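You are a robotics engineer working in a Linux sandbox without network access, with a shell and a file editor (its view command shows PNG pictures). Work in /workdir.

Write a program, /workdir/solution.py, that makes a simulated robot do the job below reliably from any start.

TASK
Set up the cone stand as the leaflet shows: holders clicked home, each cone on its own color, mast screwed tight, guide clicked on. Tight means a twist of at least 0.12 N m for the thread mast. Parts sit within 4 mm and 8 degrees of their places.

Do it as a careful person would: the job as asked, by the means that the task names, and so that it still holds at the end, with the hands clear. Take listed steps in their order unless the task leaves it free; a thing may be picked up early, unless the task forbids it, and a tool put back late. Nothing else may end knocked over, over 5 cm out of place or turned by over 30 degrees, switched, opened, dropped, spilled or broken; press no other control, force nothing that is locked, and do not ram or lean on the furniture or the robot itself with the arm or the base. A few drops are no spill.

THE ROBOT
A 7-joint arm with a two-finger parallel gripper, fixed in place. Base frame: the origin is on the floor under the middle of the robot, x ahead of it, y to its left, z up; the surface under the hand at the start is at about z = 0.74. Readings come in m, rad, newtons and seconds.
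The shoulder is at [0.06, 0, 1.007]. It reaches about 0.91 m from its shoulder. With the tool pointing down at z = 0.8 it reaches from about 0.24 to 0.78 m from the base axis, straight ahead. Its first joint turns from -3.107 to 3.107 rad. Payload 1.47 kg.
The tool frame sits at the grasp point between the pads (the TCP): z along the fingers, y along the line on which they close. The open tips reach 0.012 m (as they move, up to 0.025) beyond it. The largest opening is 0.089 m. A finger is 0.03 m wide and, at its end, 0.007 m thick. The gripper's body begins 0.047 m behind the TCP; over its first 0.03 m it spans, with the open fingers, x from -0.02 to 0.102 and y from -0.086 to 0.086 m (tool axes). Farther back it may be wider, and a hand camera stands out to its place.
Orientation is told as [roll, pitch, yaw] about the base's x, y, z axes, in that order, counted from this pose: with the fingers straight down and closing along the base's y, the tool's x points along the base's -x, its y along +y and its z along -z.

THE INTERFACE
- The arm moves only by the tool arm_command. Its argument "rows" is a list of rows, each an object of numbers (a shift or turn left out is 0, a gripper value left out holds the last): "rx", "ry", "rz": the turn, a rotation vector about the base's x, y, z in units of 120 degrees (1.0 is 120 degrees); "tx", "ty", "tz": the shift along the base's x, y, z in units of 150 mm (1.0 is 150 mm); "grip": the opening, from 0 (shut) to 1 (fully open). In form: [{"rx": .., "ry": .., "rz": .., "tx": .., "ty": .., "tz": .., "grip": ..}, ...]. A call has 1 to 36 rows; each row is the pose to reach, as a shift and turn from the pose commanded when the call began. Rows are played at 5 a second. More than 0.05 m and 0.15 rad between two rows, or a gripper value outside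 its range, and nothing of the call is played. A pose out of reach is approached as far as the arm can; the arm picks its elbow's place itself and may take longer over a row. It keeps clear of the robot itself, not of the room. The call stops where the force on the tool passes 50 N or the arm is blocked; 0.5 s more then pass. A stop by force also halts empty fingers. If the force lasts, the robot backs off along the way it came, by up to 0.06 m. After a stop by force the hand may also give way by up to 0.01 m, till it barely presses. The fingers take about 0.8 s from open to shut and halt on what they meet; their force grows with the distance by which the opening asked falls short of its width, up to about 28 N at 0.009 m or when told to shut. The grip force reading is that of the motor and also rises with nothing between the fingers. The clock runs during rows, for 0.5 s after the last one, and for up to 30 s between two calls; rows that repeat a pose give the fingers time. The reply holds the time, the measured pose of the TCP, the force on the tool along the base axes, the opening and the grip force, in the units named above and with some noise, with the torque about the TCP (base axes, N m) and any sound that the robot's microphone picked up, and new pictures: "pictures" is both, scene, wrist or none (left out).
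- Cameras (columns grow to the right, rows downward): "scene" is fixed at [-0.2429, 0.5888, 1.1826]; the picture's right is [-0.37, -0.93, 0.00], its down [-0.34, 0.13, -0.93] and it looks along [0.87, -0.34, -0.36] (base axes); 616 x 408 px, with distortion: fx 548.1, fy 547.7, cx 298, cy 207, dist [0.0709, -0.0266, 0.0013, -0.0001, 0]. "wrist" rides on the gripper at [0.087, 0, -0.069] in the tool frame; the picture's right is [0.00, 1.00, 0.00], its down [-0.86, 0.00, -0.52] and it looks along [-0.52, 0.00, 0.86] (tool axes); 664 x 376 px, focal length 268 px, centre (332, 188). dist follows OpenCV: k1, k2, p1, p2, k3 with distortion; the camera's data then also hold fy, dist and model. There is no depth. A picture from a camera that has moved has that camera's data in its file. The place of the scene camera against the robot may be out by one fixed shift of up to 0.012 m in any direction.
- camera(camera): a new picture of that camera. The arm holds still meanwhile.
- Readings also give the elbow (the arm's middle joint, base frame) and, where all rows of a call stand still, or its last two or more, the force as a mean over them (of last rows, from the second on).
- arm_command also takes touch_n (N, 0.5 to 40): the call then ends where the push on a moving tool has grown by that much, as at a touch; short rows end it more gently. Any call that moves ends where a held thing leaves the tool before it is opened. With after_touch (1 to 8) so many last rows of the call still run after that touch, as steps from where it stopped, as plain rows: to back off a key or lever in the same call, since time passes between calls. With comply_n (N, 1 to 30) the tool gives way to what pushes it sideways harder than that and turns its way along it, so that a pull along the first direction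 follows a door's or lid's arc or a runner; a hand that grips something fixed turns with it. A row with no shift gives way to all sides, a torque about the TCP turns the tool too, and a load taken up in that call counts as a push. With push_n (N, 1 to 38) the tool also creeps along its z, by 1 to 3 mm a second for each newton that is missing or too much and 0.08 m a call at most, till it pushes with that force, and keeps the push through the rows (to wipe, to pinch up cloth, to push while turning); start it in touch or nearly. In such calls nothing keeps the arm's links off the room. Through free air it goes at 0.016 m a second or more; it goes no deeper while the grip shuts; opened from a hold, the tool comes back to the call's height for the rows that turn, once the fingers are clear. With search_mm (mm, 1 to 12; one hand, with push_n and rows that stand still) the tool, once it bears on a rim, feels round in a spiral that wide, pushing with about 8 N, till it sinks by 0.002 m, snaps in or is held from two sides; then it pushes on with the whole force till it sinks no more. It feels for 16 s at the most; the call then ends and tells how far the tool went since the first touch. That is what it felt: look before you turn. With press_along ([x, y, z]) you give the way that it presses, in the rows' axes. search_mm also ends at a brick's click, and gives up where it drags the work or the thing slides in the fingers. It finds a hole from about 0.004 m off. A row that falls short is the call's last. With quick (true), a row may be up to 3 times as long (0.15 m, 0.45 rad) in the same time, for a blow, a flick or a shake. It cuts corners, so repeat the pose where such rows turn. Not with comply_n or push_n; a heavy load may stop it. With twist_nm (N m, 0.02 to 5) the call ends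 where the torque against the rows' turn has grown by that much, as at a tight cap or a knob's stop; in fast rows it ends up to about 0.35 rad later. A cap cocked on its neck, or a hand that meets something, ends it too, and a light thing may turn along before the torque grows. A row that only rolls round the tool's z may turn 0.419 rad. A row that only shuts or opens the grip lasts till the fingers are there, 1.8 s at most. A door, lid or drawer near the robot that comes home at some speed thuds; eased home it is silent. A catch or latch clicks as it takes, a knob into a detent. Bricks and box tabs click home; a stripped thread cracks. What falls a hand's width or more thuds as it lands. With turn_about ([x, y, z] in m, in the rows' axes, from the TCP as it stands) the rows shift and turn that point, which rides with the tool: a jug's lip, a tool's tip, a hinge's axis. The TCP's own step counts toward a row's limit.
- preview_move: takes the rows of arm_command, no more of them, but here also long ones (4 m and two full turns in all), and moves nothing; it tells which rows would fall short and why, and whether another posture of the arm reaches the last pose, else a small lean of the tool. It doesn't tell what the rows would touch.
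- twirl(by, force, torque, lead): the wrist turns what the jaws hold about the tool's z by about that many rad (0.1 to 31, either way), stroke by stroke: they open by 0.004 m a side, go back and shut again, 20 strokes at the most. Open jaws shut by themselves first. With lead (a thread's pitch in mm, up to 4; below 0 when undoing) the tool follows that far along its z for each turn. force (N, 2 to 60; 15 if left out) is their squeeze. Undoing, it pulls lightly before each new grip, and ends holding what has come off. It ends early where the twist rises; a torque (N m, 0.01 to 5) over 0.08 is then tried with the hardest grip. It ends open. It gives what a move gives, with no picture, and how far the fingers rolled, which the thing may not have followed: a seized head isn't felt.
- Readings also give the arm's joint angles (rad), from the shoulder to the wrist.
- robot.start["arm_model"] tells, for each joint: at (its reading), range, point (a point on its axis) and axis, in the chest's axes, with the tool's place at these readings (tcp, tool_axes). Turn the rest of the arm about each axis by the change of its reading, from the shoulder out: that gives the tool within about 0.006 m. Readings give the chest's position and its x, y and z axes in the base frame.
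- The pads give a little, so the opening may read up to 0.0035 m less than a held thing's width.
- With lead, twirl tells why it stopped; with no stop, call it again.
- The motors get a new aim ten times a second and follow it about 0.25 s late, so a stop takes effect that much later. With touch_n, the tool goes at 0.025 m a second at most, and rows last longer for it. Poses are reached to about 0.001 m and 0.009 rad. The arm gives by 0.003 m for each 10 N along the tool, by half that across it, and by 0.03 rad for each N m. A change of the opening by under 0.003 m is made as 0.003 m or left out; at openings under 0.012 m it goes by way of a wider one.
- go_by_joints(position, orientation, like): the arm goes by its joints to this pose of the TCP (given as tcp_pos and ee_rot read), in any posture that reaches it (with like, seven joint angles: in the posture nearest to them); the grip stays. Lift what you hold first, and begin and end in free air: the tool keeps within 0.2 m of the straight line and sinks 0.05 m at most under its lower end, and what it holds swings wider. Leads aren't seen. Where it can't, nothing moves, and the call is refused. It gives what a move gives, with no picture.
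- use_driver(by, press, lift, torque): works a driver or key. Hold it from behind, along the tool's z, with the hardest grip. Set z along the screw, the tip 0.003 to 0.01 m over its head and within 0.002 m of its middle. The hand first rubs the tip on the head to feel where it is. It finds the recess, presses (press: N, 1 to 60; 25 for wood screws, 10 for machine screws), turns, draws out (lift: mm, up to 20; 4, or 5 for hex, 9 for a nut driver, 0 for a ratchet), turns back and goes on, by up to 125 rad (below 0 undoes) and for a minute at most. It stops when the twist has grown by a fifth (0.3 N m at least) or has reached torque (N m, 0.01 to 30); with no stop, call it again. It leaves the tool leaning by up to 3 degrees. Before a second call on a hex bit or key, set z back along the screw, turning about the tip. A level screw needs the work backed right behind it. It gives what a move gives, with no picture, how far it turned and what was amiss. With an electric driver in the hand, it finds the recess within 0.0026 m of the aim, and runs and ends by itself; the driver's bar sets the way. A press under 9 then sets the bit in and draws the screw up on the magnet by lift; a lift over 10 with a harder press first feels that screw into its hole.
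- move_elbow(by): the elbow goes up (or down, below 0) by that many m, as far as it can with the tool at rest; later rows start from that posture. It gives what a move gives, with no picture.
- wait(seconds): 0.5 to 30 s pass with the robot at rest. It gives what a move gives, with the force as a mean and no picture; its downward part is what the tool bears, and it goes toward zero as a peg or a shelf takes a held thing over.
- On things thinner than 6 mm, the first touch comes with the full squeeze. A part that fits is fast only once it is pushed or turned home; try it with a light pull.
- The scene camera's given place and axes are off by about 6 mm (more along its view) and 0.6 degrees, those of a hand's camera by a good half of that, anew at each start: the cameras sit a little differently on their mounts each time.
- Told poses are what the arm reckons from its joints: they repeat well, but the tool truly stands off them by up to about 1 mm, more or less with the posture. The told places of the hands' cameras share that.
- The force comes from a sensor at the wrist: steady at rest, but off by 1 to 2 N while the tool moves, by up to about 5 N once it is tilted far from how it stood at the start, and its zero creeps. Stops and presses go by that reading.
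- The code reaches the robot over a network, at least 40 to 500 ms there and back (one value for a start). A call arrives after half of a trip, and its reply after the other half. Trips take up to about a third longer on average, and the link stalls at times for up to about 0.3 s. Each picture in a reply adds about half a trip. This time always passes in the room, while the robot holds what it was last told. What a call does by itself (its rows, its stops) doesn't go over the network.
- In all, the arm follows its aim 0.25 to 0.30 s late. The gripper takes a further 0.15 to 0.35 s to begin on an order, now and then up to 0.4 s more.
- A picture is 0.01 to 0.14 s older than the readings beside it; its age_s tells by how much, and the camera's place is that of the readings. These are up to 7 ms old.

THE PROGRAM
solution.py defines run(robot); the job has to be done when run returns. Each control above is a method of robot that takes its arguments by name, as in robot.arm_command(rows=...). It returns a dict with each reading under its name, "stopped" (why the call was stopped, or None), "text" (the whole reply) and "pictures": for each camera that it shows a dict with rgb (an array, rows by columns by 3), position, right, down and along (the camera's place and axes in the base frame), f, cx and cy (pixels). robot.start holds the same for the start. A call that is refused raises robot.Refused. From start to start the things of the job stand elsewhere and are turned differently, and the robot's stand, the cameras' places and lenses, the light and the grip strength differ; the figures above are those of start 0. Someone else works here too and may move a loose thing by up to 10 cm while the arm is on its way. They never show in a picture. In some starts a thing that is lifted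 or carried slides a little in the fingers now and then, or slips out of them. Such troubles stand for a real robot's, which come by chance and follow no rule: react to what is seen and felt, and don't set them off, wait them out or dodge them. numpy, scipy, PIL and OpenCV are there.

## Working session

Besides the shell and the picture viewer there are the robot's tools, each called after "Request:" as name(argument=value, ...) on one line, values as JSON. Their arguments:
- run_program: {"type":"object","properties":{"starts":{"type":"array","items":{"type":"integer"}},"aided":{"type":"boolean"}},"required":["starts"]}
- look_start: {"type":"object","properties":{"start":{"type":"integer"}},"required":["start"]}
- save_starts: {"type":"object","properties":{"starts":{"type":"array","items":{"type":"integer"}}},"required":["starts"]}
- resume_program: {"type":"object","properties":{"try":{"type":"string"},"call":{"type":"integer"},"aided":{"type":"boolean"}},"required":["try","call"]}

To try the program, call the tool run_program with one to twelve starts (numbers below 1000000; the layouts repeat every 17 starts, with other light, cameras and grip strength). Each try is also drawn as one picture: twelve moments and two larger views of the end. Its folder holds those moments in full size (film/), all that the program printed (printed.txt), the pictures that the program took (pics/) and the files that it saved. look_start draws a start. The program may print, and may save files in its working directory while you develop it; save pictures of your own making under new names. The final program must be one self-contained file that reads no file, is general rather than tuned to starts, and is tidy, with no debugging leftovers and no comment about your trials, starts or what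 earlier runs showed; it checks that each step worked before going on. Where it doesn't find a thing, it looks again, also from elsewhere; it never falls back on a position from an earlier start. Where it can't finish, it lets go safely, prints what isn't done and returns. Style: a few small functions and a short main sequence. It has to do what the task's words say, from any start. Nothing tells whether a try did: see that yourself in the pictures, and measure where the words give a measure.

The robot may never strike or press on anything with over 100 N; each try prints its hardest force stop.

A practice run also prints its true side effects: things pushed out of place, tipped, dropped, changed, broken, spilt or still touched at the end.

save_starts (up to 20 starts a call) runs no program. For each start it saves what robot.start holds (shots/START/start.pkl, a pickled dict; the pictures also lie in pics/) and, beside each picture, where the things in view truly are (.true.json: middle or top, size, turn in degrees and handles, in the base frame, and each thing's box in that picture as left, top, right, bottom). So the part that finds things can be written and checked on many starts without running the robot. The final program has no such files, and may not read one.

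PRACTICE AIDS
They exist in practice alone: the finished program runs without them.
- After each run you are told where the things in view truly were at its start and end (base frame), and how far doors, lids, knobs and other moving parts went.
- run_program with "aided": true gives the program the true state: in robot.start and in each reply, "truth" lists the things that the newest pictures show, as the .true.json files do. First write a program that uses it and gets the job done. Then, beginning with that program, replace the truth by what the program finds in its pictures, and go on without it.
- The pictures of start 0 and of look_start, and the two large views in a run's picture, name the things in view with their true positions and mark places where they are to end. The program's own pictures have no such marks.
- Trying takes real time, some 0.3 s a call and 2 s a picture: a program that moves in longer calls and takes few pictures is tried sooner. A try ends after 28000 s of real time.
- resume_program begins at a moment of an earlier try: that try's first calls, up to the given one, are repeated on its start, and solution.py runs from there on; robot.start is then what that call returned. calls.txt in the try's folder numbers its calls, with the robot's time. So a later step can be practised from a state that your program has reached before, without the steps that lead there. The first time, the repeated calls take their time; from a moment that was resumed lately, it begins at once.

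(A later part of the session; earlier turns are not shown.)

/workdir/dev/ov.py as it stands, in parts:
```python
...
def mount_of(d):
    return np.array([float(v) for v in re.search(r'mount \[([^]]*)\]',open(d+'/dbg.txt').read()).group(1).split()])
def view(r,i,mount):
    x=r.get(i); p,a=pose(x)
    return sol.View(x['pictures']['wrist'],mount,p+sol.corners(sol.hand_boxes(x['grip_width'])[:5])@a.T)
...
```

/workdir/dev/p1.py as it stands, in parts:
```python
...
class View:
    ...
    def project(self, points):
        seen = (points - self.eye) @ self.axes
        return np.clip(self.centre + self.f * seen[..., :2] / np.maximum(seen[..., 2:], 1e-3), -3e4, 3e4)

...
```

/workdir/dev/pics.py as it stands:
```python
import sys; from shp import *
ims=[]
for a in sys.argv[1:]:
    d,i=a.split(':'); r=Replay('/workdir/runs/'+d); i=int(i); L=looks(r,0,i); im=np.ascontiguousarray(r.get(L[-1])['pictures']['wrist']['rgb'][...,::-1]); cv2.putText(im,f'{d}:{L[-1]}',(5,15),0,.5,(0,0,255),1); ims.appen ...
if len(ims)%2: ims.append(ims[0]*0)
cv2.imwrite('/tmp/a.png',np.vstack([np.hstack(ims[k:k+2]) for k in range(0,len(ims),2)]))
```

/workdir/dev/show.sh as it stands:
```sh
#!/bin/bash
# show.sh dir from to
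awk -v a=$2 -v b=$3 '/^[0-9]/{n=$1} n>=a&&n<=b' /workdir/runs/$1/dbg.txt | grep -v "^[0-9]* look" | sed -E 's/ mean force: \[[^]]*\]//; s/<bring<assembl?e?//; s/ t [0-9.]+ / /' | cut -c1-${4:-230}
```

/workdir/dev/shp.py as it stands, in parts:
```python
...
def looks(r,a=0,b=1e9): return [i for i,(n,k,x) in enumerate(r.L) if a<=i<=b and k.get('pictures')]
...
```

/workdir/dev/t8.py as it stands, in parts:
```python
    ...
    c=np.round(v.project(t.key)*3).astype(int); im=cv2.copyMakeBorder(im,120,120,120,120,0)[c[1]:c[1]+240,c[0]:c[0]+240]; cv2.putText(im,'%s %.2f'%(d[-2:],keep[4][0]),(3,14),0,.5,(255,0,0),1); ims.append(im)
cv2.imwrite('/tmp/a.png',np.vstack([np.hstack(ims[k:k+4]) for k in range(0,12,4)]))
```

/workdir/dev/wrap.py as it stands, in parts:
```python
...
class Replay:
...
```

Request:
run_program(starts=[100,101,102,103,104,105,106,107,108,109,110,111])

```text
start 100: the program ran to its end; ended at 1214 s after 535 calls; force stops 1, the hardest at 52 N; side effects: none; picture: runs/030_start100/film.png
truly, at the start (base frame, m): cone stand base middle [0.415, 0.268, 0.765], turned -48.0 degrees; yellow serger cone middle [0.506, 0.134, 0.787], turned 31.0 degrees; green serger cone middle [0.594, -0.07, 0.787], turned -8.0 degrees; red serger cone middle [0.316, 0.426, 0.787], turned 159.0 degrees; blue serger cone middle [0.263, 0.52, 0.787], turned -98.0 degrees; thread mast middle [0.673, 0.128, 0.835], turned -133.0 degrees; thread guide middle [0.638, 0.229, 0.754], turned -136.0 degrees; cone holder middle [0.211, 0.405, 0.755], turned 145.0 degrees; cone holder middle [0.516, 0.379, 0.755], turned 119.0 degrees; cone holder middle [0.198, 0.31, 0.755], turned -113.0 degrees; cone holder middle [0.569, 0.045, 0.755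], turned -68.0 degrees
truly, at the end (base frame, m): cone stand base middle [0.413, 0.268, 0.765], turned -48.0 degrees; yellow serger cone middle [0.34, 0.272, 0.804], turned 66.0 degrees; green serger cone middle [0.417, 0.341, 0.804], turned 30.0 degrees; red serger cone middle [0.486, 0.264, 0.804], turned -173.0 degrees; blue serger cone middle [0.408, 0.194, 0.804], turned -134.0 degrees; thread mast middle [0.413, 0.268, 0.847], turned -102.0 degrees; thread guide middle [0.413, 0.268, 0.936], turned -111.0 degrees
[168] Looking again: the holder is no longer in the hand.
[295] DROP blue cone 21/23
[340] DROP red cone 3/15
[535] The cone stand is set up.

start 101: the program ran to its end; ended at 1219 s after 536 calls; force stops 0; side effects: none; picture: runs/030_start101/film.png
truly, at the start (base frame, m): cone stand base middle [0.495, 0.196, 0.765], turned -47.0 degrees; yellow serger cone middle [0.732, -0.051, 0.787], turned 30.0 degrees; green serger cone middle [0.611, -0.034, 0.787], turned -143.0 degrees; red serger cone middle [0.226, 0.393, 0.787], turned -158.0 degrees; blue serger cone middle [0.588, 0.334, 0.787], turned 54.0 degrees; thread mast middle [0.781, 0.07, 0.835], turned -130.0 degrees; thread guide middle [0.693, 0.13, 0.754], turned -144.0 degrees; cone holder middle [0.243, 0.28, 0.755], turned 155.0 degrees; cone holder middle [0.442, 0.471, 0.755], turned -80.0 degrees; cone holder middle [0.4, 0.301, 0.755], turned -139.0 degrees; cone holder middle [0.513, 0.007, 0.755], turned -5.0 degrees; mast block middle [0.781, 0.069, 0.76], turned -40.0 degrees
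truly, at the end (base frame, m): cone stand base middle [0.493, 0.195, 0.765], turned -46.0 degrees; yellow serger cone middle [0.42, 0.197, 0.804], turned 59.0 degrees; green serger cone middle [0.495, 0.268, 0.804], turned -114.0 degrees; red serger cone middle [0.564, 0.193, 0.804], turned -139.0 degrees; blue serger cone middle [0.491, 0.121, 0.804], turned 38.0 degrees; thread mast middle [0.493, 0.195, 0.847], turned -97.0 degrees; thread guide middle [0.493, 0.195, 0.936], turned -142.0 degrees
[262] DROP red cone 17/21
[334] DROP red cone 11/15
[379] DROP red cone 6/8
[536] The cone stand is set up.

start 102: the program ran to its end; ended at 1460 s after 602 calls; force stops 0; side effects: none; picture: runs/030_start102/film.png
truly, at the start (base frame, m): cone stand base middle [0.548, 0.424, 0.765], turned 133.0 degrees; yellow serger cone middle [0.717, 0.081, 0.787], turned 8.0 degrees; green serger cone middle [0.529, 0.145, 0.787], turned 119.0 degrees; red serger cone middle [0.32, 0.515, 0.787], turned 33.0 degrees; blue serger cone middle [0.519, 0.617, 0.787], turned 47.0 degrees; thread mast middle [0.66, 0.158, 0.835], turned -114.0 degrees; thread guide middle [0.681, 0.299, 0.754], turned -131.0 degrees; cone holder middle [0.356, 0.299, 0.755], turned 129.0 degrees; cone holder middle [0.384, 0.348, 0.755], turned -132.0 degrees; cone holder middle [0.388, 0.219, 0.755], turned 137.0 degrees; cone holder middle [0.577, 0.239, 0.755], turned -55.0 degrees; mast block middle [0.66, 0.158, 0.76], turned -24.0 degrees
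truly, at the end (base frame, m): cone stand base middle [0.548, 0.424, 0.765], turned 133.0 degrees; yellow serger cone middle [0.621, 0.421, 0.804], turned -36.0 degrees; green serger cone middle [0.546, 0.35, 0.804], turned 119.0 degrees; red serger cone middle [0.475, 0.427, 0.804], turned 19.0 degrees; blue serger cone middle [0.55, 0.497, 0.804], turned 30.0 degrees; thread mast middle [0.548, 0.424, 0.847], turned -77.0 degrees; thread guide middle [0.548, 0.424, 0.936], turned -31.0 degrees
[81] DROP holder 13/16
[129] DROP holder 42/43
[205] DROP holder 9/15
[510] DROP guide 11/18
[602] The cone stand is set up.

start 103: the program ran to its end; ended at 1449 s after 636 calls; force stops 0; side effects: none; picture: runs/030_start103/film.png
truly, at the start (base frame, m): cone stand base middle [0.53, 0.233, 0.765], turned -45.0 degrees; yellow serger cone middle [0.368, 0.183, 0.787], turned -171.0 degrees; green serger cone middle [0.626, 0.041, 0.787], turned 143.0 degrees; red serger cone middle [0.419, 0.379, 0.787], turned -50.0 degrees; blue serger cone middle [0.349, 0.322, 0.787], turned -151.0 degrees; thread mast middle [0.77, 0.054, 0.835], turned -160.0 degrees; thread guide middle [0.751, 0.209, 0.754], turned -142.0 degrees; cone holder middle [0.653, 0.335, 0.755], turned 39.0 degrees; cone holder middle [0.57, 0.478, 0.755], turned 107.0 degrees; cone holder middle [0.41, 0.529, 0.755], turned -168.0 degrees; cone holder middle [0.44, 0.112, 0.755], turned -63.0 degrees
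truly, at the end (base frame, m): cone stand base middle [0.558, 0.176, 0.765], turned -44.0 degrees; yellow serger cone middle [0.485, 0.174, 0.804], turned 173.0 degrees; green serger cone middle [0.556, 0.25, 0.804], turned 173.0 degrees; red serger cone middle [0.632, 0.178, 0.804], turned -80.0 degrees; blue serger cone middle [0.559, 0.103, 0.804], turned 178.0 degrees; thread mast middle [0.558, 0.176, 0.847], turned -145.0 degrees; thread guide middle [0.558, 0.176, 0.936], turned -137.0 degrees
[77] DROP holder 8/12
[165] DROP holder 16/20
[237] DROP holder 7/19
[544] DROP guide 6/18
[636] The cone stand is set up.

start 104: the program ran to its end; ended at 1181 s after 510 calls; force stops 1, the hardest at 50 N; side effects: none; picture: runs/030_start104/film.png
truly, at the start (base frame, m): cone stand base middle [0.424, 0.269, 0.765], turned -45.0 degrees; yellow serger cone middle [0.505, 0.086, 0.787], turned 84.0 degrees; green serger cone middle [0.626, -0.04, 0.787], turned -82.0 degrees; red serger cone middle [0.158, 0.418, 0.787], turned -164.0 degrees; blue serger cone middle [0.383, 0.471, 0.787], turned -128.0 degrees; thread mast middle [0.588, 0.185, 0.835], turned -102.0 degrees; thread guide middle [0.644, 0.302, 0.754], turned 138.0 degrees; cone holder middle [0.224, 0.337, 0.755], turned -115.0 degrees; cone holder middle [0.397, 0.095, 0.755], turned 102.0 degrees; cone holder middle [0.242, 0.214, 0.755], turned -111.0 degrees; cone holder middle [0.767, 0.079, 0.755], turned 104.0 degrees; mast block middle [0.588, 0.185, 0.76], turned -12.0 degrees; thumb nut middle [0.665, -0.099, 0.747], turned -135.0 degrees
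truly, at the end (base frame, m): cone stand base middle [0.423, 0.268, 0.765], turned -45.0 degrees; yellow serger cone middle [0.349, 0.268, 0.804], turned 114.0 degrees; green serger cone middle [0.423, 0.342, 0.804], turned -37.0 degrees; red serger cone middle [0.497, 0.269, 0.804], turned 147.0 degrees; blue serger cone middle [0.423, 0.195, 0.804], turned -158.0 degrees; thread mast middle [0.423, 0.268, 0.847], turned -79.0 degrees; thread guide middle [0.423, 0.268, 0.936], turned 155.0 degrees
[228] Looking again: the fingers did not close on the holder.
[361] DROP mast 15/18
[419] DROP guide 7/19
[510] The cone stand is set up.

start 105: the program ran to its end; ended at 1036 s after 430 calls; force stops 0; side effects: none; picture: runs/030_start105/film.png
truly, at the start (base frame, m): cone stand base middle [0.477, 0.14, 0.765], turned -46.0 degrees; yellow serger cone middle [0.675, -0.035, 0.787], turned -55.0 degrees; green serger cone middle [0.591, -0.072, 0.787], turned 111.0 degrees; red serger cone middle [0.337, 0.439, 0.787], turned -70.0 degrees; blue serger cone middle [0.384, 0.352, 0.787], turned 109.0 degrees; thread mast middle [0.848, 0.061, 0.835], turned -106.0 degrees; thread guide middle [0.737, 0.116, 0.754], turned -142.0 degrees; cone holder middle [0.553, 0.283, 0.755], turned 34.0 degrees; cone holder middle [0.279, 0.269, 0.755], turned -140.0 degrees; cone holder middle [0.675, 0.222, 0.755], turned 88.0 degrees; cone holder middle [0.766, -0.006, 0.755], turned -125.0 degrees; thumb nut middle [0.771, -0.205, 0.747], turned -135.0 degrees; satin ribbon roll middle [0.841, -0.134, 0.752], turned -135.0 degrees; white reel flange middle [0.849, -0.254, 0.751], turned -135.0 degrees
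truly, at the end (base frame, m): cone stand base middle [0.474, 0.14, 0.765], turned -46.0 degrees; yellow serger cone middle [0.402, 0.141, 0.804], turned -25.0 degrees; green serger cone middle [0.476, 0.213, 0.804], turned 156.0 degrees; red serger cone middle [0.548, 0.139, 0.804], turned -115.0 degrees; blue serger cone middle [0.474, 0.066, 0.804], turned 86.0 degrees; thread mast middle [0.474, 0.14, 0.847], turned -87.0 degrees; thread guide middle [0.474, 0.14, 0.936], turned -142.0 degrees
[244] DROP blue cone 4/17
[430] The cone stand is set up.

start 106: the program ran to its end; ended at 1451 s after 635 calls; force stops 0; side effects: none; picture: runs/030_start106/film.png
truly, at the start (base frame, m): cone stand base middle [0.422, 0.264, 0.765], turned -60.0 degrees; yellow serger cone middle [0.606, 0.184, 0.787], turned -116.0 degrees; green serger cone middle [0.581, 0.039, 0.787], turned -152.0 degrees; red serger cone middle [0.581, 0.406, 0.787], turned 153.0 degrees; blue serger cone middle [0.305, 0.486, 0.787], turned 161.0 degrees; thread mast middle [0.723, 0.119, 0.835], turned -138.0 degrees; thread guide middle [0.68, 0.294, 0.754], turned 94.0 degrees; cone holder middle [0.53, 0.122, 0.755], turned -61.0 degrees; cone holder middle [0.478, 0.44, 0.755], turned 124.0 degrees; cone holder middle [0.47, 0.532, 0.755], turned 165.0 degrees; cone holder middle [0.621, -0.063, 0.755], turned 3.0 degrees
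truly, at the end (base frame, m): cone stand base middle [0.421, 0.263, 0.765], turned -59.0 degrees; yellow serger cone middle [0.35, 0.282, 0.804], turned -86.0 degrees; green serger cone middle [0.44, 0.335, 0.804], turned -108.0 degrees; red serger cone middle [0.493, 0.246, 0.804], turned 139.0 degrees; blue serger cone middle [0.403, 0.193, 0.804], turned 132.0 degrees; thread mast middle [0.716, 0.091, 0.852], turned -179.0 degrees; thread guide middle [0.68, 0.294, 0.754], turned 94.0 degrees
[143] Looking again: the holder is not where it was.
[261] Looking again: the blue cone is no longer in the hand.
[372] DROP mast 1/23
[413] Looking again: the mast is not where it was.
[460] Looking again: no clear way was found.
[499] Looking again: the mast is not where it was.
[533] Looking again: no loose mast was found.
[567] Looking again: no loose mast was found.
[601] Looking again: no loose mast was found.
[635] Looking again: no loose mast was found.

start 107: the program ran to its end; ended at 1416 s after 647 calls; force stops 1, the hardest at 50 N; side effects: none; picture: runs/030_start107/film.png
truly, at the start (base frame, m): cone stand base middle [0.495, 0.198, 0.765], turned -45.0 degrees; yellow serger cone middle [0.533, 0.386, 0.787], turned 140.0 degrees; green serger cone middle [0.555, -0.002, 0.787], turned 142.0 degrees; red serger cone middle [0.28, 0.353, 0.787], turned 24.0 degrees; blue serger cone middle [0.455, 0.357, 0.787], turned 41.0 degrees; thread mast middle [0.755, 0.051, 0.835], turned -164.0 degrees; thread guide middle [0.694, 0.267, 0.754], turned -138.0 degrees; cone holder middle [0.404, 0.098, 0.755], turned -33.0 degrees; cone holder middle [0.342, 0.274, 0.755], turned 73.0 degrees; cone holder middle [0.457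, 0.046, 0.755], turned 83.0 degrees; cone holder middle [0.649, 0.082, 0.755], turned -126.0 degrees
truly, at the end (base frame, m): cone stand base middle [0.494, 0.198, 0.765], turned -45.0 degrees; yellow serger cone middle [0.42, 0.198, 0.804], turned 127.0 degrees; green serger cone middle [0.493, 0.271, 0.804], turned -23.0 degrees; red serger cone middle [0.568, 0.199, 0.804], turned -19.0 degrees; blue serger cone middle [0.494, 0.123, 0.804], turned 23.0 degrees; thread mast middle [0.494, 0.198, 0.847], turned -131.0 degrees; thread guide middle [0.494, 0.198, 0.936], turned -145.0 degrees
[154] Looking again: the holder is not where it was.
[277] DROP blue cone 4/15
[359] DROP green cone 13/20
[406] Looking again: the green cone is no longer in the hand.
[464] DROP green cone 8/14
[647] The cone stand is set up.

start 108: the program ran to its end; ended at 1476 s after 592 calls; force stops 0; side effects: none; picture: runs/030_start108/film.png
truly, at the start (base frame, m): cone stand base middle [0.619, 0.322, 0.765], turned -43.0 degrees; yellow serger cone middle [0.448, 0.265, 0.787], turned -12.0 degrees; green serger cone middle [0.518, 0.195, 0.787], turned -2.0 degrees; red serger cone middle [0.638, 0.53, 0.787], turned 60.0 degrees; blue serger cone middle [0.403, 0.423, 0.787], turned 140.0 degrees; thread mast middle [0.816, 0.266, 0.835], turned -167.0 degrees; thread guide middle [0.699, 0.112, 0.754], turned 163.0 degrees; cone holder middle [0.295, 0.434, 0.755], turned 166.0 degrees; cone holder middle [0.511, 0.432, 0.755], turned 42.0 degrees; cone holder middle [0.431, 0.518, 0.755], turned -113.0 degrees; cone holder middle [0.735, 0.002, 0.755], turned 114.0 degrees
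truly, at the end (base frame, m): cone stand base middle [0.619, 0.321, 0.765], turned -43.0 degrees; yellow serger cone middle [0.546, 0.32, 0.804], turned -11.0 degrees; green serger cone middle [0.617, 0.395, 0.804], turned -172.0 degrees; red serger cone middle [0.692, 0.324, 0.804], turned 45.0 degrees; blue serger cone middle [0.62, 0.247, 0.804], turned 126.0 degrees; thread mast middle [0.619, 0.321, 0.847], turned -148.0 degrees; thread guide middle [0.619, 0.321, 0.936], turned -156.0 degrees
[259] DROP green cone 10/18
[306] DROP green cone 13/18
[380] DROP green cone 6/12
[503] Looking again: the fingers did not close on the guide.
[592] The cone stand is set up.

start 109: the program ran to its end; ended at 1290 s after 507 calls; force stops 0; side effects: none; picture: runs/030_start109/film.png
truly, at the start (base frame, m): cone stand base middle [0.462, 0.365, 0.765], turned 135.0 degrees; yellow serger cone middle [0.795, 0.22, 0.787], turned 27.0 degrees; green serger cone middle [0.545, 0.206, 0.787], turned 1.0 degrees; red serger cone middle [0.26, 0.55, 0.787], turned -172.0 degrees; blue serger cone middle [0.321, 0.488, 0.787], turned 122.0 degrees; thread mast middle [0.678, 0.191, 0.835], turned -138.0 degrees; thread guide middle [0.616, 0.107, 0.754], turned -125.0 degrees; cone holder middle [0.417, 0.586, 0.755], turned -86.0 degrees; cone holder middle [0.175, 0.521, 0.755], turned 63.0 degrees; cone holder middle [0.373, 0.215, 0.755], turned 116.0 degrees; cone holder middle [0.619, 0.411, 0.755], turned -74.0 degrees
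truly, at the end (base frame, m): cone stand base middle [0.462, 0.365, 0.765], turned 135.0 degrees; yellow serger cone middle [0.536, 0.366, 0.804], turned -17.0 degrees; green serger cone middle [0.463, 0.292, 0.804], turned 2.0 degrees; red serger cone middle [0.388, 0.365, 0.804], turned 158.0 degrees; blue serger cone middle [0.462, 0.439, 0.804], turned 92.0 degrees; thread mast middle [0.462, 0.365, 0.847], turned -106.0 degrees; thread guide middle [0.462, 0.365, 0.936], turned 61.0 degrees
[265] Looking again: the yellow cone is not where it was.
[326] DROP mast 0/21
[401] DROP guide 12/22
[507] The cone stand is set up.

start 110: the program ran to its end; ended at 2082 s after 878 calls; force stops 0; side effects: stand mast is still touched; picture: runs/030_start110/film.png
truly, at the start (base frame, m): cone stand base middle [0.516, 0.245, 0.765], turned -139.0 degrees; yellow serger cone middle [0.671, 0.056, 0.787], turned -68.0 degrees; green serger cone middle [0.607, -0.01, 0.787], turned 3.0 degrees; red serger cone middle [0.386, 0.382, 0.787], turned 39.0 degrees; blue serger cone middle [0.423, 0.512, 0.787], turned 75.0 degrees; thread mast middle [0.796, 0.06, 0.835], turned -138.0 degrees; thread guide middle [0.74, 0.177, 0.754], turned -143.0 degrees; cone holder middle [0.468, 0.427, 0.755], turned 136.0 degrees; cone holder middle [0.304, 0.321, 0.755], turned -164.0 degrees; cone holder middle [0.391, 0.162, 0.755], turned -134.0 degrees; cone holder middle [0.605, 0.128, 0.755], turned 151.0 degrees
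truly, at the end (base frame, m): cone stand base middle [0.516, 0.245, 0.765], turned -139.0 degrees; yellow serger cone middle [0.521, 0.319, 0.804], turned -75.0 degrees; green serger cone middle [0.59, 0.241, 0.804], turned 36.0 degrees; red serger cone middle [0.512, 0.171, 0.804], turned 9.0 degrees; blue serger cone middle [0.443, 0.249, 0.804], turned 46.0 degrees; thread mast middle [0.518, 0.243, 0.878], turned 161.0 degrees; thread guide middle [0.74, 0.177, 0.754], turned -143.0 degrees; mast block middle [0.797, 0.06, 0.76], turned -48.0 degrees; leaflet middle [0.861, 0.382, 0.873], turned -57.0 degrees
[263] Looking again: the green cone is no longer in the hand.
[341] DROP mast 3/23
[388] Looking again: the mast is no longer in the hand.
[422] Looking again: not all parts were found.
[464] Looking again: the fingers did not close on the mast.
[466] Looking again: the arm did not arrive (stopped in row 3: the held thing left the tool; the commanded pose is now the measured one).
[567] Looking again: the mast did not go on.
[670] Looking again: the mast did not go on.
[773] Looking again: the mast did not go on.
[878] Looking again: the mast did not go on.

start 111: the program ran to its end; ended at 1456 s after 618 calls; force stops 0; side effects: none; picture: runs/030_start111/film.png
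truly, at the start (base frame, m): cone stand base middle [0.413, 0.383, 0.765], turned -140.0 degrees; yellow serger cone middle [0.373, 0.186, 0.787], turned -60.0 degrees; green serger cone middle [0.743, 0.106, 0.787], turned 167.0 degrees; red serger cone middle [0.337, 0.566, 0.787], turned -21.0 degrees; blue serger cone middle [0.202, 0.489, 0.787], turned -45.0 degrees; thread mast middle [0.703, 0.245, 0.835], turned -122.0 degrees; thread guide middle [0.589, 0.181, 0.754], turned -86.0 degrees; cone holder middle [0.24, 0.35, 0.755], turned 101.0 degrees; cone holder middle [0.463, 0.551, 0.755], turned -72.0 degrees; cone holder middle [0.58, 0.446, 0.755], turned -93.0 degrees; cone holder middle [0.675, 0.05, 0.755], turned 65.0 degrees; mast block middle [0.703, 0.245, 0.76], turned -32.0 degrees; leaflet middle [0.676, 0.576, 0.873], turned -40.0 degrees
truly, at the end (base frame, m): cone stand base middle [0.413, 0.383, 0.765], turned -140.0 degrees; yellow serger cone middle [0.42, 0.457, 0.804], turned -45.0 degrees; green serger cone middle [0.486, 0.379, 0.804], turned -164.0 degrees; red serger cone middle [0.408, 0.309, 0.804], turned -35.0 degrees; blue serger cone middle [0.34, 0.39, 0.804], turned -59.0 degrees; thread mast middle [0.454, 0.347, 0.765], turned -108.0 degrees; thread guide middle [0.589, 0.181, 0.754], turned -86.0 degrees
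[306] DROP mast 14/23
[342] Looking again: not all parts were found.
[376] Looking again: not all parts were found.
[410] Looking again: no loose mast was found.
[444] Looking again: the hand cannot get at the mast.
[482] Looking again: the mast is not where it was.
[516] Looking again: no loose mast was found.
[550] Looking again: no loose mast was found.
[584] Looking again: no loose mast was found.
[618] Looking again: the hand cannot get at the mast.
```

```bash
cd /workdir/dev; for s in 106 110 111; do echo == $s; awk '/DROP mast/{f=1} f' ../runs/030_start$s/dbg.txt | grep "DROP\|PRINT\|SURVEY\|^      mast\|fit spot" | sed -E 's/mount .*spots/spots/' | cut -c1-150 | head -24; done; python3 - <<'E'
from shp import *
ims=[]
for s,a,b,key in [(106,372,404,(.716,.091,.8)),(111,306,342,(.454,.347,.78)),(110,341,375,(.78,.06,.8)),(110,388,422,(.6,.15,.78))]:
    d=f'/workdir/runs/030_start{s}'; r=Replay(d); m=mount_of(d); V=[view(r,i,m) for i in looks(r,a,b)]
    V=sorted(V,key=lambda v:np.linalg.norm((v.project(np.array(key))-(332,130))*(1,2)))[:2]
    for v in V:
        im=np.ascontiguousarray(v.raw[...,::-1]); cv2.putText(im,f'{s}:{a}',(5,15),0,.5,(0,0,255),1); ims.append(im)
cv2.imwrite('/tmp/a.png',np.vstack([np.hstack(ims[k:k+2]) for k in range(0,len(ims),2)]))
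E
```

```text
== 106
  DROP mast 1 23 [0.7179 0.116  0.8368]
  SURVEY None cpu 48 spots 700
      mast [ 0.168 -0.182  0.808] 63
    fit spot_it mast [ 0.1887 -0.2867  0.7477] d [-3.9 14.1 -0. ] turn 0.3 tilt 63.5 q 0.33
  PRINT Looking again: the mast is not where it was.
  SURVEY None cpu 38 spots 853
      mast [-0.153  0.291  0.774] 141
  PRINT Looking again: no clear way was found.
  SURVEY None cpu 41 spots 1084
      mast [0.136 0.737 0.879] 2
    fit spot_it mast [0.1353 0.7279 0.7439] d [-5.6 -6.   0. ] turn 0.4 tilt 3.0 q 0.29
  PRINT Looking again: the mast is not where it was.
  SURVEY None cpu 38 spots 1202
  PRINT Looking again: no loose mast was found.
  SURVEY None cpu 39 spots 1024
  PRINT Looking again: no loose mast was found.
  SURVEY None cpu 43 spots 1198
  PRINT Looking again: no loose mast was found.
  SURVEY None cpu 42 spots 1233
  PRINT Looking again: no loose mast was found.
== 110
  DROP mast 3 23 [0.7797 0.0592 0.8763]
  SURVEY None cpu 31 spots 401
      mast [0.662 0.104 0.754] 99
    fit spot_it mast [0.7946 0.1067 0.7766] d [-0.8  3.6 -0.1] turn 0.3 tilt 99.9 q 0.46
  PRINT Looking again: the mast is no longer in the hand.
  SURVEY None cpu 34 spots 417
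  PRINT Looking again: not all parts were found.
  SURVEY None cpu 34 spots 406
      mast [0.683 0.231 0.766] 79
    fit spot_it mast [0.7868 0.3231 0.7404] d [-0.   8.5 -0.6] turn 0.3 tilt 79.2 q 0.56
  PRINT Looking again: the fingers did not close on the mast.
  PRINT Looking again: the arm did not arrive (stopped in row 3: the held thing left the tool; the commanded pose is now the measured one).
  SURVEY None cpu 2 spots 398
      mast [0.681 0.238 0.763] 80
    fit spot_it mast [0.7778 0.3157 0.7407] d [-7.3 -5.3  0.6] turn 0.5 tilt 80.6 q 0.70
  PRINT Looking again: the mast did not go on.
  SURVEY None cpu 2 spots 413
      mast [0.678 0.236 0.752] 87
    fit spot_it mast [0.7833 0.3202 0.7454] d [-0.4 -0.4 -0.7] turn 0.4 tilt 87.0 q 0.81
  PRINT Looking again: the mast did not go on.
  SURVEY None cpu 5 spots 414
      mast [0.683 0.233 0.752] 87
    fit spot_it mast [0.7856 0.3199 0.7459] d [-1.1  0.2 -0.7] turn 0.4 tilt 87.4 q 0.75
  PRINT Looking again: the mast did not go on.
== 111
  DROP mast 14 23 [0.481  0.3696 0.8772]
  SURVEY None cpu 33 spots 461
  PRINT Looking again: not all parts were found.
  SURVEY None cpu 33 spots 461
  PRINT Looking again: not all parts were found.
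  SURVEY None cpu 35 spots 457
  PRINT Looking again: no loose mast was found.
  SURVEY None cpu 6 spots 456
      mast [0.32  0.432 0.753] 88
  PRINT Looking again: the hand cannot get at the mast.
  SURVEY None cpu 5 spots 578
      mast [0.112 0.754 0.877] 2
    fit spot_it mast [0.0998 0.7571 0.7427] d [-6.5  0.5  0.1] turn 0.7 tilt 3.4 q 0.30
  PRINT Looking again: the mast is not where it was.
  SURVEY None cpu 31 spots 618
  PRINT Looking again: no loose mast was found.
  SURVEY None cpu 33 spots 613
  PRINT Looking again: no loose mast was found.
  SURVEY None cpu 30 spots 609
  PRINT Looking again: no loose mast was found.
  SURVEY None cpu 5 spots 609
      mast [0.412 0.361 0.769] 86
  PRINT Looking again: the hand cannot get at the mast.
```

View /tmp/a.png

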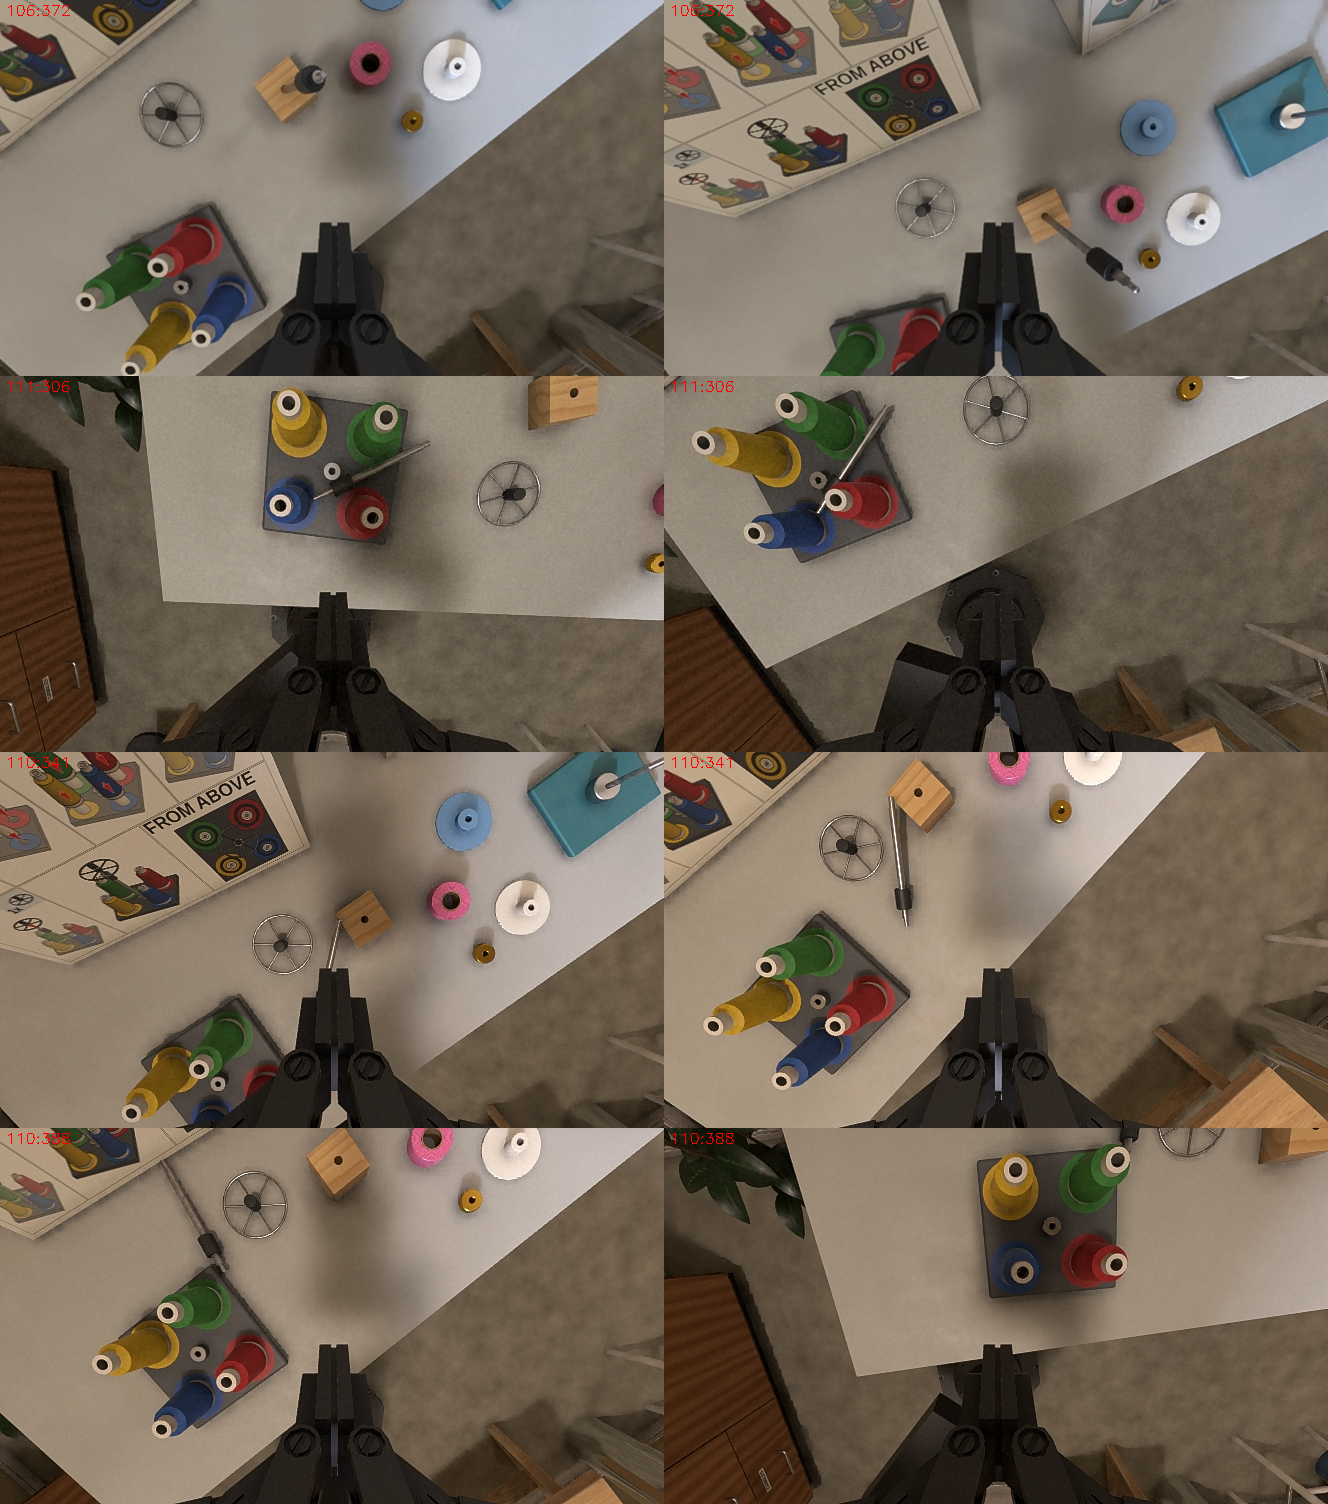

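```bash
cd /workdir/dev; ./show.sh 030_start110 496 524 210; echo; for s in 104 109; do awk '/DROP mast/{f=1} f' ../runs/030_start$s/dbg.txt | grep "^      mast\|fit spot_it mast\|measure_held mast\|^[0-9]* feel<insert" | cut -c1-150 | head -9; done; python3 pics.py 030_start110:510 030_start110:520
```

```text
496 travel<survey 14  [0.458, 0.3651, 1.0596] F [-0.3, 0.5, -0.8] w 0.0 22.9 q357 [ 0.6  0.1 -0.1]
499 travel<survey 13  [0.3368, 0.2304, 1.0604] F [-0.4, 0.5, -0.8] w 0.0 22.6 q357 [ 0.4  0.4 -0.3]
    fit measure_base base [0.5155 0.2447 0.7572] d [-0.1  0.1  0. ] turn 0.0 tilt 0.0 q 0.91
    fit sits yellow cone [0.5203 0.3184 0.7571] d [ 0.2  0.3 -0.1] turn 0.3 tilt 0.3 q 0.80
    fit sits green cone [0.5895 0.2407 0.7572] d [ 0.6  0.6 -0. ] turn 0.1 tilt 0.1 q 0.87
    fit sits red cone [0.5111 0.1712 0.7571] d [ 0.1 -0.1 -0.1] turn 0.1 tilt 0.1 q 0.82
    fit sits blue cone [0.4426 0.2496 0.7572] d [ 0.5  0.2 -0.1] turn 0.1 tilt 0.1 q 0.82
  SURVEY None cpu 2 mount [-0.0001  0.0012  0.0005 -0.0029 -0.0031  0.0023] [('cone', 'blue'), ('cone', 'green'), ('cone', 'red'), ('cone', 'yellow'), ('holder', 'blue'), ('holder', 'green'), ('holder', 'red'),
      guide [0.74  0.177 0.76 ] 0
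      mast [0.681 0.238 0.763] 80
501 grip<reach_for<take 2  [0.3368, 0.2304, 1.0604] F [-0.6, 0.6, -0.9] w 0.0361 0.2 q357 [ 0.4  0.4 -0.3]
503 travel<reach_for<take 27  [0.5726, 0.2584, 1.0599] F [-1.2, 0.2, -0.4] w 0.0361 0.0 q357 [ 0.5 -0.2  2. ]
504 travel<reach_for<take 22  [0.6825, 0.2396, 0.8497] F [-0.8, 0.4, -0.5] w 0.0361 0.2 q357 [ 0.3 -0.3  3. ]
    fit spot_it mast [0.7778 0.3157 0.7407] d [-7.3 -5.3  0.6] turn 0.5 tilt 80.6 q 0.70
506 move<reach_for<take 4  [0.6752, 0.2336, 0.8344] F [-1.0, -0.3, -0.4] w 0.0361 0.0 q357 [ 0.3 -0.3  3. ]
507 feel<reach_for<take 18 {'touch_n': 5} [0.6753, 0.2338, 0.7742] F [-0.8, 0.2, 0.5] w 0.0361 0.0 q357 [ 0.3 -0.3  3. ]
508 grip<take 2  [0.6752, 0.2339, 0.7743] F [-1.0, 0.3, 0.5] w 0.0213 28.0 q357 [ 0.3 -0.3  3. ]
509 move<lift<take 6  [0.6756, 0.2335, 0.8239] F [-1.4, -0.3, -1.0] w 0.0213 27.6 q357 [ 0.3 -0.2  3. ]
511 travel 27  [0.602, 0.2412, 0.9801] F [-0.6, 0.1, -1.1] w 0.0213 28.3 q357 [ 0.7 -0.3  1.3]
512 travel 27  [0.5044, 0.2403, 0.9639] F [-0.3, 3.2, -4.1] w 0.0213 27.3 q357 [ 0.4  0.2 -0.1]
513 travel 4  [0.5049, 0.2397, 0.9307] F [0.0, 2.9, -4.0] w 0.0213 28.1 q357 [ 0.3  0.2 -0.2]
    fit measure_held mast [0.5034 0.239  0.7944] d [-12.1  -5.2  -1.4] turn 7.3 tilt 7.4 q 0.74
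    fit measure_base base [0.5155 0.2447 0.7572] d [0. 0. 0.] turn 0.0 tilt 0.0 q 0.00
515 move<line_up<insert 4  [0.5012, 0.2387, 0.9241] F [0.0, 3.7, -4.6] w 0.0213 27.5 q357 [-0.2  0.2  0.1]
    fit measure_held mast [0.5208 0.2467 0.7852] d [ 4.7  1.6 -3.4] turn 0.1 tilt 0.1 q 0.83
    fit measure_base base [0.5155 0.2447 0.7572] d [0. 0. 0.] turn 0.0 tilt 0.0 q 0.00
517 move<line_up<insert 3  [0.4962, 0.2364, 0.9281] F [-0.1, 3.1, -4.9] w 0.0213 28.4 q357 [-0.2  0.2  0.1]
    fit measure_held mast [0.5146 0.2443 0.7888] d [-1.5 -0.3 -0.5] turn 0.6 tilt 0.4 q 0.83
    fit measure_base base [0.5155 0.2447 0.7572] d [0. 0. 0.] turn 0.0 tilt 0.0 q 0.00
519 feel<insert 27 {'touch_n': 4} [0.4973, 0.2363, 0.9099] F [0.3, 3.7, -3.8] w 0.0213 27.6 q357 [-0.5  0.3  0.4] stopped in row 16: TOUCH
520 move<lift<insert 4  [0.4972, 0.2368, 0.9279] F [0.0, 3.6, -4.8] w 0.0213 27.6 q357 [-0.5  0.2  0.3]
    fit measure_held mast [0.5155 0.2447 0.7882] d [ 0.1  0.2 -0.2] turn 0.3 tilt 0.7 q 0.83
    fit measure_base base [0.5155 0.2447 0.7572] d [0. 0. 0.] turn 0.0 tilt 0.0 q 0.00
522 feel<insert 26 {'touch_n': 4} [0.4971, 0.2366, 0.9099] F [0.0, 3.0, -2.8] w 0.0213 27.5 q357 [-0.4  0.3  0.4] stopped in row 16: TOUCH
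523 move<lift<insert 4  [0.497, 0.2364, 0.928] F [0.1, 3.9, -4.9] w 0.0213 27.9 q357 [-0.5  0.2  0.3]
    fit measure_held mast [0.5152 0.2441 0.7888] d [-0.1 -0.2  0.4] turn 0.1 tilt 0.7 q 0.85
    fit measure_base base [0.5155 0.2447 0.7572] d [0. 0. 0.] turn 0.0 tilt 0.0 q 0.00

    fit spot_it mast [0.4224 0.2685 0.7615] d [-0.   0.1  0.8] turn 0.2 tilt 0.2 q 0.83
470 feel<insert<bring<assemble 20 {'touch_n': 15} t 1120.6 [0.4234, 0.2689, 0.9551] F [-4.8, -3.4, 12.3] w 0.0177 28.1 q357 [ 0.8  0.  -0.2] stops so 
471 feel<insert<bring<assemble 2  t 1121.6 [0.4234, 0.2689, 0.9553] F [-0.6, -0.4, 1.0] w 0.0177 27.8 q357 [ 0.8  0.  -0.2] stops so far: 1, the harde
      mast [0.681 0.192 0.882] 1
    fit spot_it mast [0.678  0.1915 0.7476] d [1.3 0.2 0.9] turn 0.4 tilt 1.5 q 0.78
    fit measure_held mast [0.4619 0.3635 0.7961] d [ 0.3 -1.  -0.2] turn 0.3 tilt 0.3 q 0.87
    fit measure_held mast [0.4621 0.3647 0.7899] d [ 0.  0. -0.] turn 0.1 tilt 0.3 q 0.84
377 feel<insert<bring<assemble 27 {'touch_n': 4} t 887.2 [0.4616, 0.3652, 0.9083] F [-0.2, 0.0, -0.1] w 0.0216 28.1 q357 [ 0.8 -0.3  0.2] stopped in r
    fit spot_it mast [0.4616 0.3649 0.7634] d [-0.   0.3  0.9] turn 0.2 tilt 0.2 q 0.81
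467 feel<insert<bring<assemble 19 {'touch_n': 15} t 1217.3 [0.4619, 0.3655, 0.957] F [-3.7, -3.2, 9.7] w 0.0176 27.5 q357 [ 0.8 -0.3  0.1]
468 feel<insert<bring<assemble 2  t 1218.6 [0.4619, 0.3654, 0.9572] F [-0.5, -0.1, 0.2] w 0.0176 28.1 q357 [ 0.8 -0.3  0.1]
```

View /tmp/a.png

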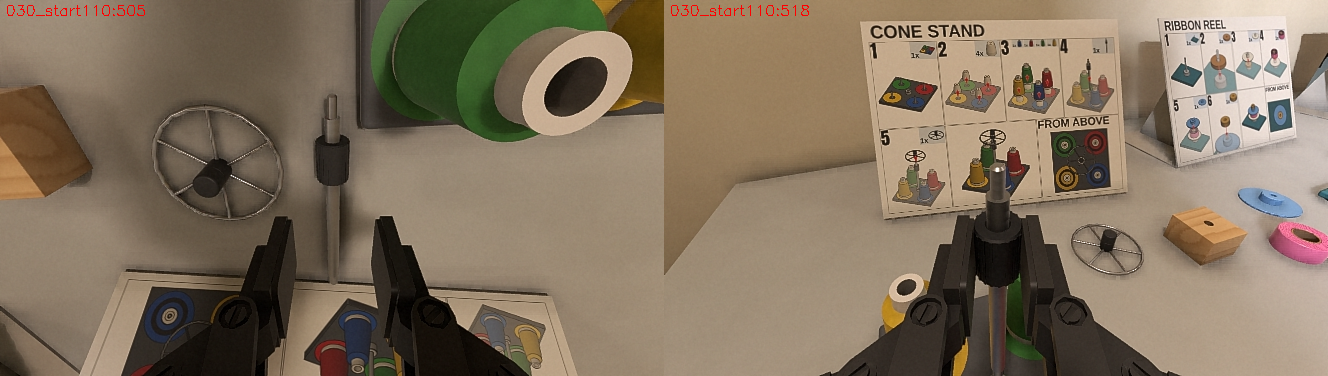

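```bash
cd /workdir/dev; ./show.sh 030_start110 812 880 150 | grep -v "measure_base\|lift<insert" | head -48; awk '/DROP mast/{f=1} f' ../runs/030_start104/dbg.txt | grep "SURVEY\|sits mast" | cut -c1-120 | head -3
```

```text
814 travel<survey 13  [0.2998, 0.269, 1.0599] F [-0.6, 0.6, -1.2] w 0.0 21.4 q357 [ 0.4  0.4 -0.4]
    fit sits yellow cone [0.5204 0.3183 0.7572] d [0.4 0.2 0. ] turn 0.2 tilt 0.2 q 0.78
    fit sits green cone [0.5895 0.2408 0.7572] d [0.7 0.7 0. ] turn 0.1 tilt 0.1 q 0.86
    fit sits red cone [0.511  0.1709 0.7573] d [ 0.2 -0.4  0.1] turn 0.0 tilt 0.0 q 0.84
    fit sits blue cone [0.4424 0.2495 0.7573] d [0.4 0.2 0.1] turn 0.3 tilt 0.3 q 0.85
  SURVEY None cpu 2 mount [-0.0001  0.0012  0.0005 -0.0029 -0.0031  0.0023] [('cone', 'blue'), ('cone', 'green'), ('cone', 'red'), ('cone', 'yellow'),
      guide [0.74  0.177 0.76 ] 0
      mast [0.682 0.235 0.752] 87
816 grip<reach_for<take 2  [0.2998, 0.269, 1.0598] F [-0.6, 0.6, -1.1] w 0.0361 0.1 q357 [ 0.4  0.4 -0.4]
818 travel<reach_for<take 27  [0.5536, 0.2809, 1.0598] F [-1.2, -0.3, -1.0] w 0.0361 0.1 q357 [ 0.6 -0.2  1.9]
819 travel<reach_for<take 23  [0.6837, 0.2357, 0.8428] F [-1.1, 0.0, -0.9] w 0.0361 0.0 q357 [ 0.3 -0.3  2.9]
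    fit spot_it mast [0.7851 0.3213 0.746 ] d [-0.7  0.3 -0.7] turn 0.5 tilt 87.3 q 0.82
821 move<reach_for<take 4  [0.6835, 0.2362, 0.8275] F [-0.8, -0.4, -0.9] w 0.0361 0.1 q357 [ 0.3 -0.3  2.9]
822 feel<reach_for<take 18 {'touch_n': 5} [0.6835, 0.2357, 0.7671] F [-0.6, 0.2, -0.7] w 0.0361 0.0 q357 [ 0.3 -0.3  3. ]
823 grip<take 2  [0.6835, 0.2357, 0.7674] F [-0.9, 0.0, -0.6] w 0.0213 27.8 q357 [ 0.3 -0.3  3. ]
824 move<lift<take 6  [0.6837, 0.2354, 0.8174] F [-0.7, -0.1, -1.4] w 0.0213 27.1 q357 [ 0.3 -0.3  2.9]
826 travel 27  [0.6071, 0.2422, 0.9786] F [-0.9, 0.0, -1.3] w 0.0213 28.4 q357 [ 0.7 -0.4  1.3]
827 travel 27  [0.5014, 0.238, 0.9793] F [0.1, 4.0, -4.8] w 0.0213 27.7 q357 [-0.1  0.1  0. ]
828 travel 5  [0.5014, 0.238, 0.9292] F [-0.2, 3.4, -4.9] w 0.0213 28.1 q357 [-0.1  0.1  0.1]
    fit measure_held mast [0.5112 0.2433 0.7944] d [-3.9 -1.1 -1. ] turn 1.6 tilt 1.7 q 0.80
830 move<line_up<insert 3  [0.5055, 0.2392, 0.9232] F [-0.2, 3.5, -5.1] w 0.0213 27.6 q357 [-0.1  0.1  0.1]
    fit measure_held mast [0.5156 0.2442 0.7886] d [ 0.3 -0.3  0.1] turn 0.0 tilt 1.6 q 0.83
832 feel<insert 26 {'touch_n': 4} [0.5054, 0.2398, 0.9046] F [-0.4, 3.6, -3.5] w 0.0213 28.3 q357 [-0.5  0.2  0.4] stopped in row 17: TOUCH
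    fit measure_held mast [0.5157 0.245  0.788 ] d [ 0.3  0.1 -0.1] turn 0.2 tilt 1.5 q 0.86
835 feel<insert 26 {'touch_n': 4} [0.5049, 0.2392, 0.9046] F [-0.7, 3.7, -3.5] w 0.0213 27.8 q357 [-0.5  0.2  0.4] stopped in row 16: TOUCH
    fit measure_held mast [0.5153 0.2442 0.789 ] d [ 0.3 -0.2  0.3] turn 0.1 tilt 1.4 q 0.81
838 feel<insert 27 {'touch_n': 4} [0.5061, 0.2398, 0.9045] F [0.0, 3.7, -4.1] w 0.0213 28.4 q357 [-0.5  0.2  0.4] stopped in row 17: TOUCH
    fit measure_held mast [0.517  0.2447 0.7884] d [0.5 0.3 0. ] turn 0.4 tilt 1.0 q 0.82
841 feel<insert 26 {'touch_n': 4} [0.5049, 0.2407, 0.9047] F [0.0, 3.5, -4.6] w 0.0213 28.3 q357 [-0.4  0.2  0.3] stopped in row 16: TOUCH
    fit measure_held mast [0.5145 0.2448 0.7876] d [-1.6 -0.8 -0.7] turn 1.0 tilt 2.1 q 0.84
844 move<line_up<insert 3  [0.5012, 0.2376, 0.9232] F [0.1, 3.8, -5.4] w 0.0213 28.5 q357 [-0.6  0.2  0.5]
    fit measure_held mast [0.5159 0.2451 0.7889] d [0.6 0.4 0.4] turn 0.3 tilt 0.5 q 0.83
846 feel<insert 27 {'touch_n': 4} [0.5002, 0.2383, 0.904] F [-0.3, 4.1, -4.0] w 0.0213 28.0 q357 [-0.7  0.3  0.6] stopped in row 17: TOUCH
    fit measure_held mast [0.5147 0.2457 0.7885] d [-0.2  0.3  0.4] turn 0.2 tilt 0.7 q 0.82
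849 feel<insert 26 {'touch_n': 4} [0.4994, 0.2368, 0.9038] F [0.0, 3.5, -4.2] w 0.0213 28.5 q357 [-0.7  0.3  0.7] stopped in row 17: TOUCH
    fit measure_held mast [0.515  0.2449 0.7888] d [1.3 0.1 0.6] turn 0.7 tilt 1.3 q 0.86
852 feel<insert 27 {'touch_n': 4} [0.4984, 0.2357, 0.9039] F [0.2, 4.2, -4.3] w 0.0213 27.7 q357 [-0.7  0.3  0.7] stopped in row 16: TOUCH
    fit measure_held mast [0.5139 0.2436 0.7882] d [-0.3 -0.2  0.3] turn 0.1 tilt 1.4 q 0.83
855 feel<insert 26 {'touch_n': 4} [0.5003, 0.2355, 0.9041] F [0.0, 3.4, -4.5] w 0.0213 28.2 q357 [-0.7  0.3  0.7] stopped in row 16: TOUCH
    fit measure_held mast [0.5158 0.2434 0.7881] d [0.3 0.3 0.1] turn 0.1 tilt 1.5 q 0.85
858 feel<insert 26 {'touch_n': 4} [0.5024, 0.2364, 0.9039] F [0.0, 4.1, -4.3] w 0.0213 28.0 q357 [-0.7  0.3  0.6] stopped in row 15: TOUCH
    fit measure_held mast [0.5174 0.2441 0.7882] d [-0.6 -0.4  0. ] turn 0.2 tilt 1.3 q 0.83
861 feel<insert 26 {'touch_n': 4} [0.5015, 0.239, 0.9041] F [0.3, 3.8, -4.4] w 0.0213 27.4 q357 [-0.7  0.3  0.6] stopped in row 15: TOUCH
    fit measure_held mast [0.5174 0.2475 0.788 ] d [ 1.   0.5 -0.3] turn 0.3 tilt 1.5 q 0.84
864 move<line_up<insert 3  [0.4992, 0.2371, 0.922] F [-0.5, 3.7, -5.3] w 0.0213 27.1 q357 [-0.7  0.3  0.6]
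    fit measure_held mast [0.5148 0.245  0.7884] d [-0.5 -0.3 -0.3] turn 0.4 tilt 1.1 q 0.86
866 feel<insert 26 {'touch_n': 4} [0.4984, 0.2392, 0.904] F [0.2, 3.8, -4.4] w 0.0213 28.2 q357 [-0.7  0.3  0.6] stopped in row 16: TOUCH
    fit measure_held mast [0.5139 0.2473 0.7885] d [-0.2 -0.1  0.2] turn 0.2 tilt 1.3 q 0.83
    fit sits mast [0.4221 0.2689 0.7604] d [-0.3  0.4  3.8] turn 0.2 tilt 0.2 q 0.70
  SURVEY None cpu 2 mount [ 0.001  -0.0028  0.0038 -0.0068  0.002   0.0023] [('cone', 'blue'), ('cone', 'green'), ('cone
    fit sits mast [0.4231 0.268  0.7557] d [ 0.6 -0.6 -0.9] turn 0.3 tilt 0.3 q 0.70
```

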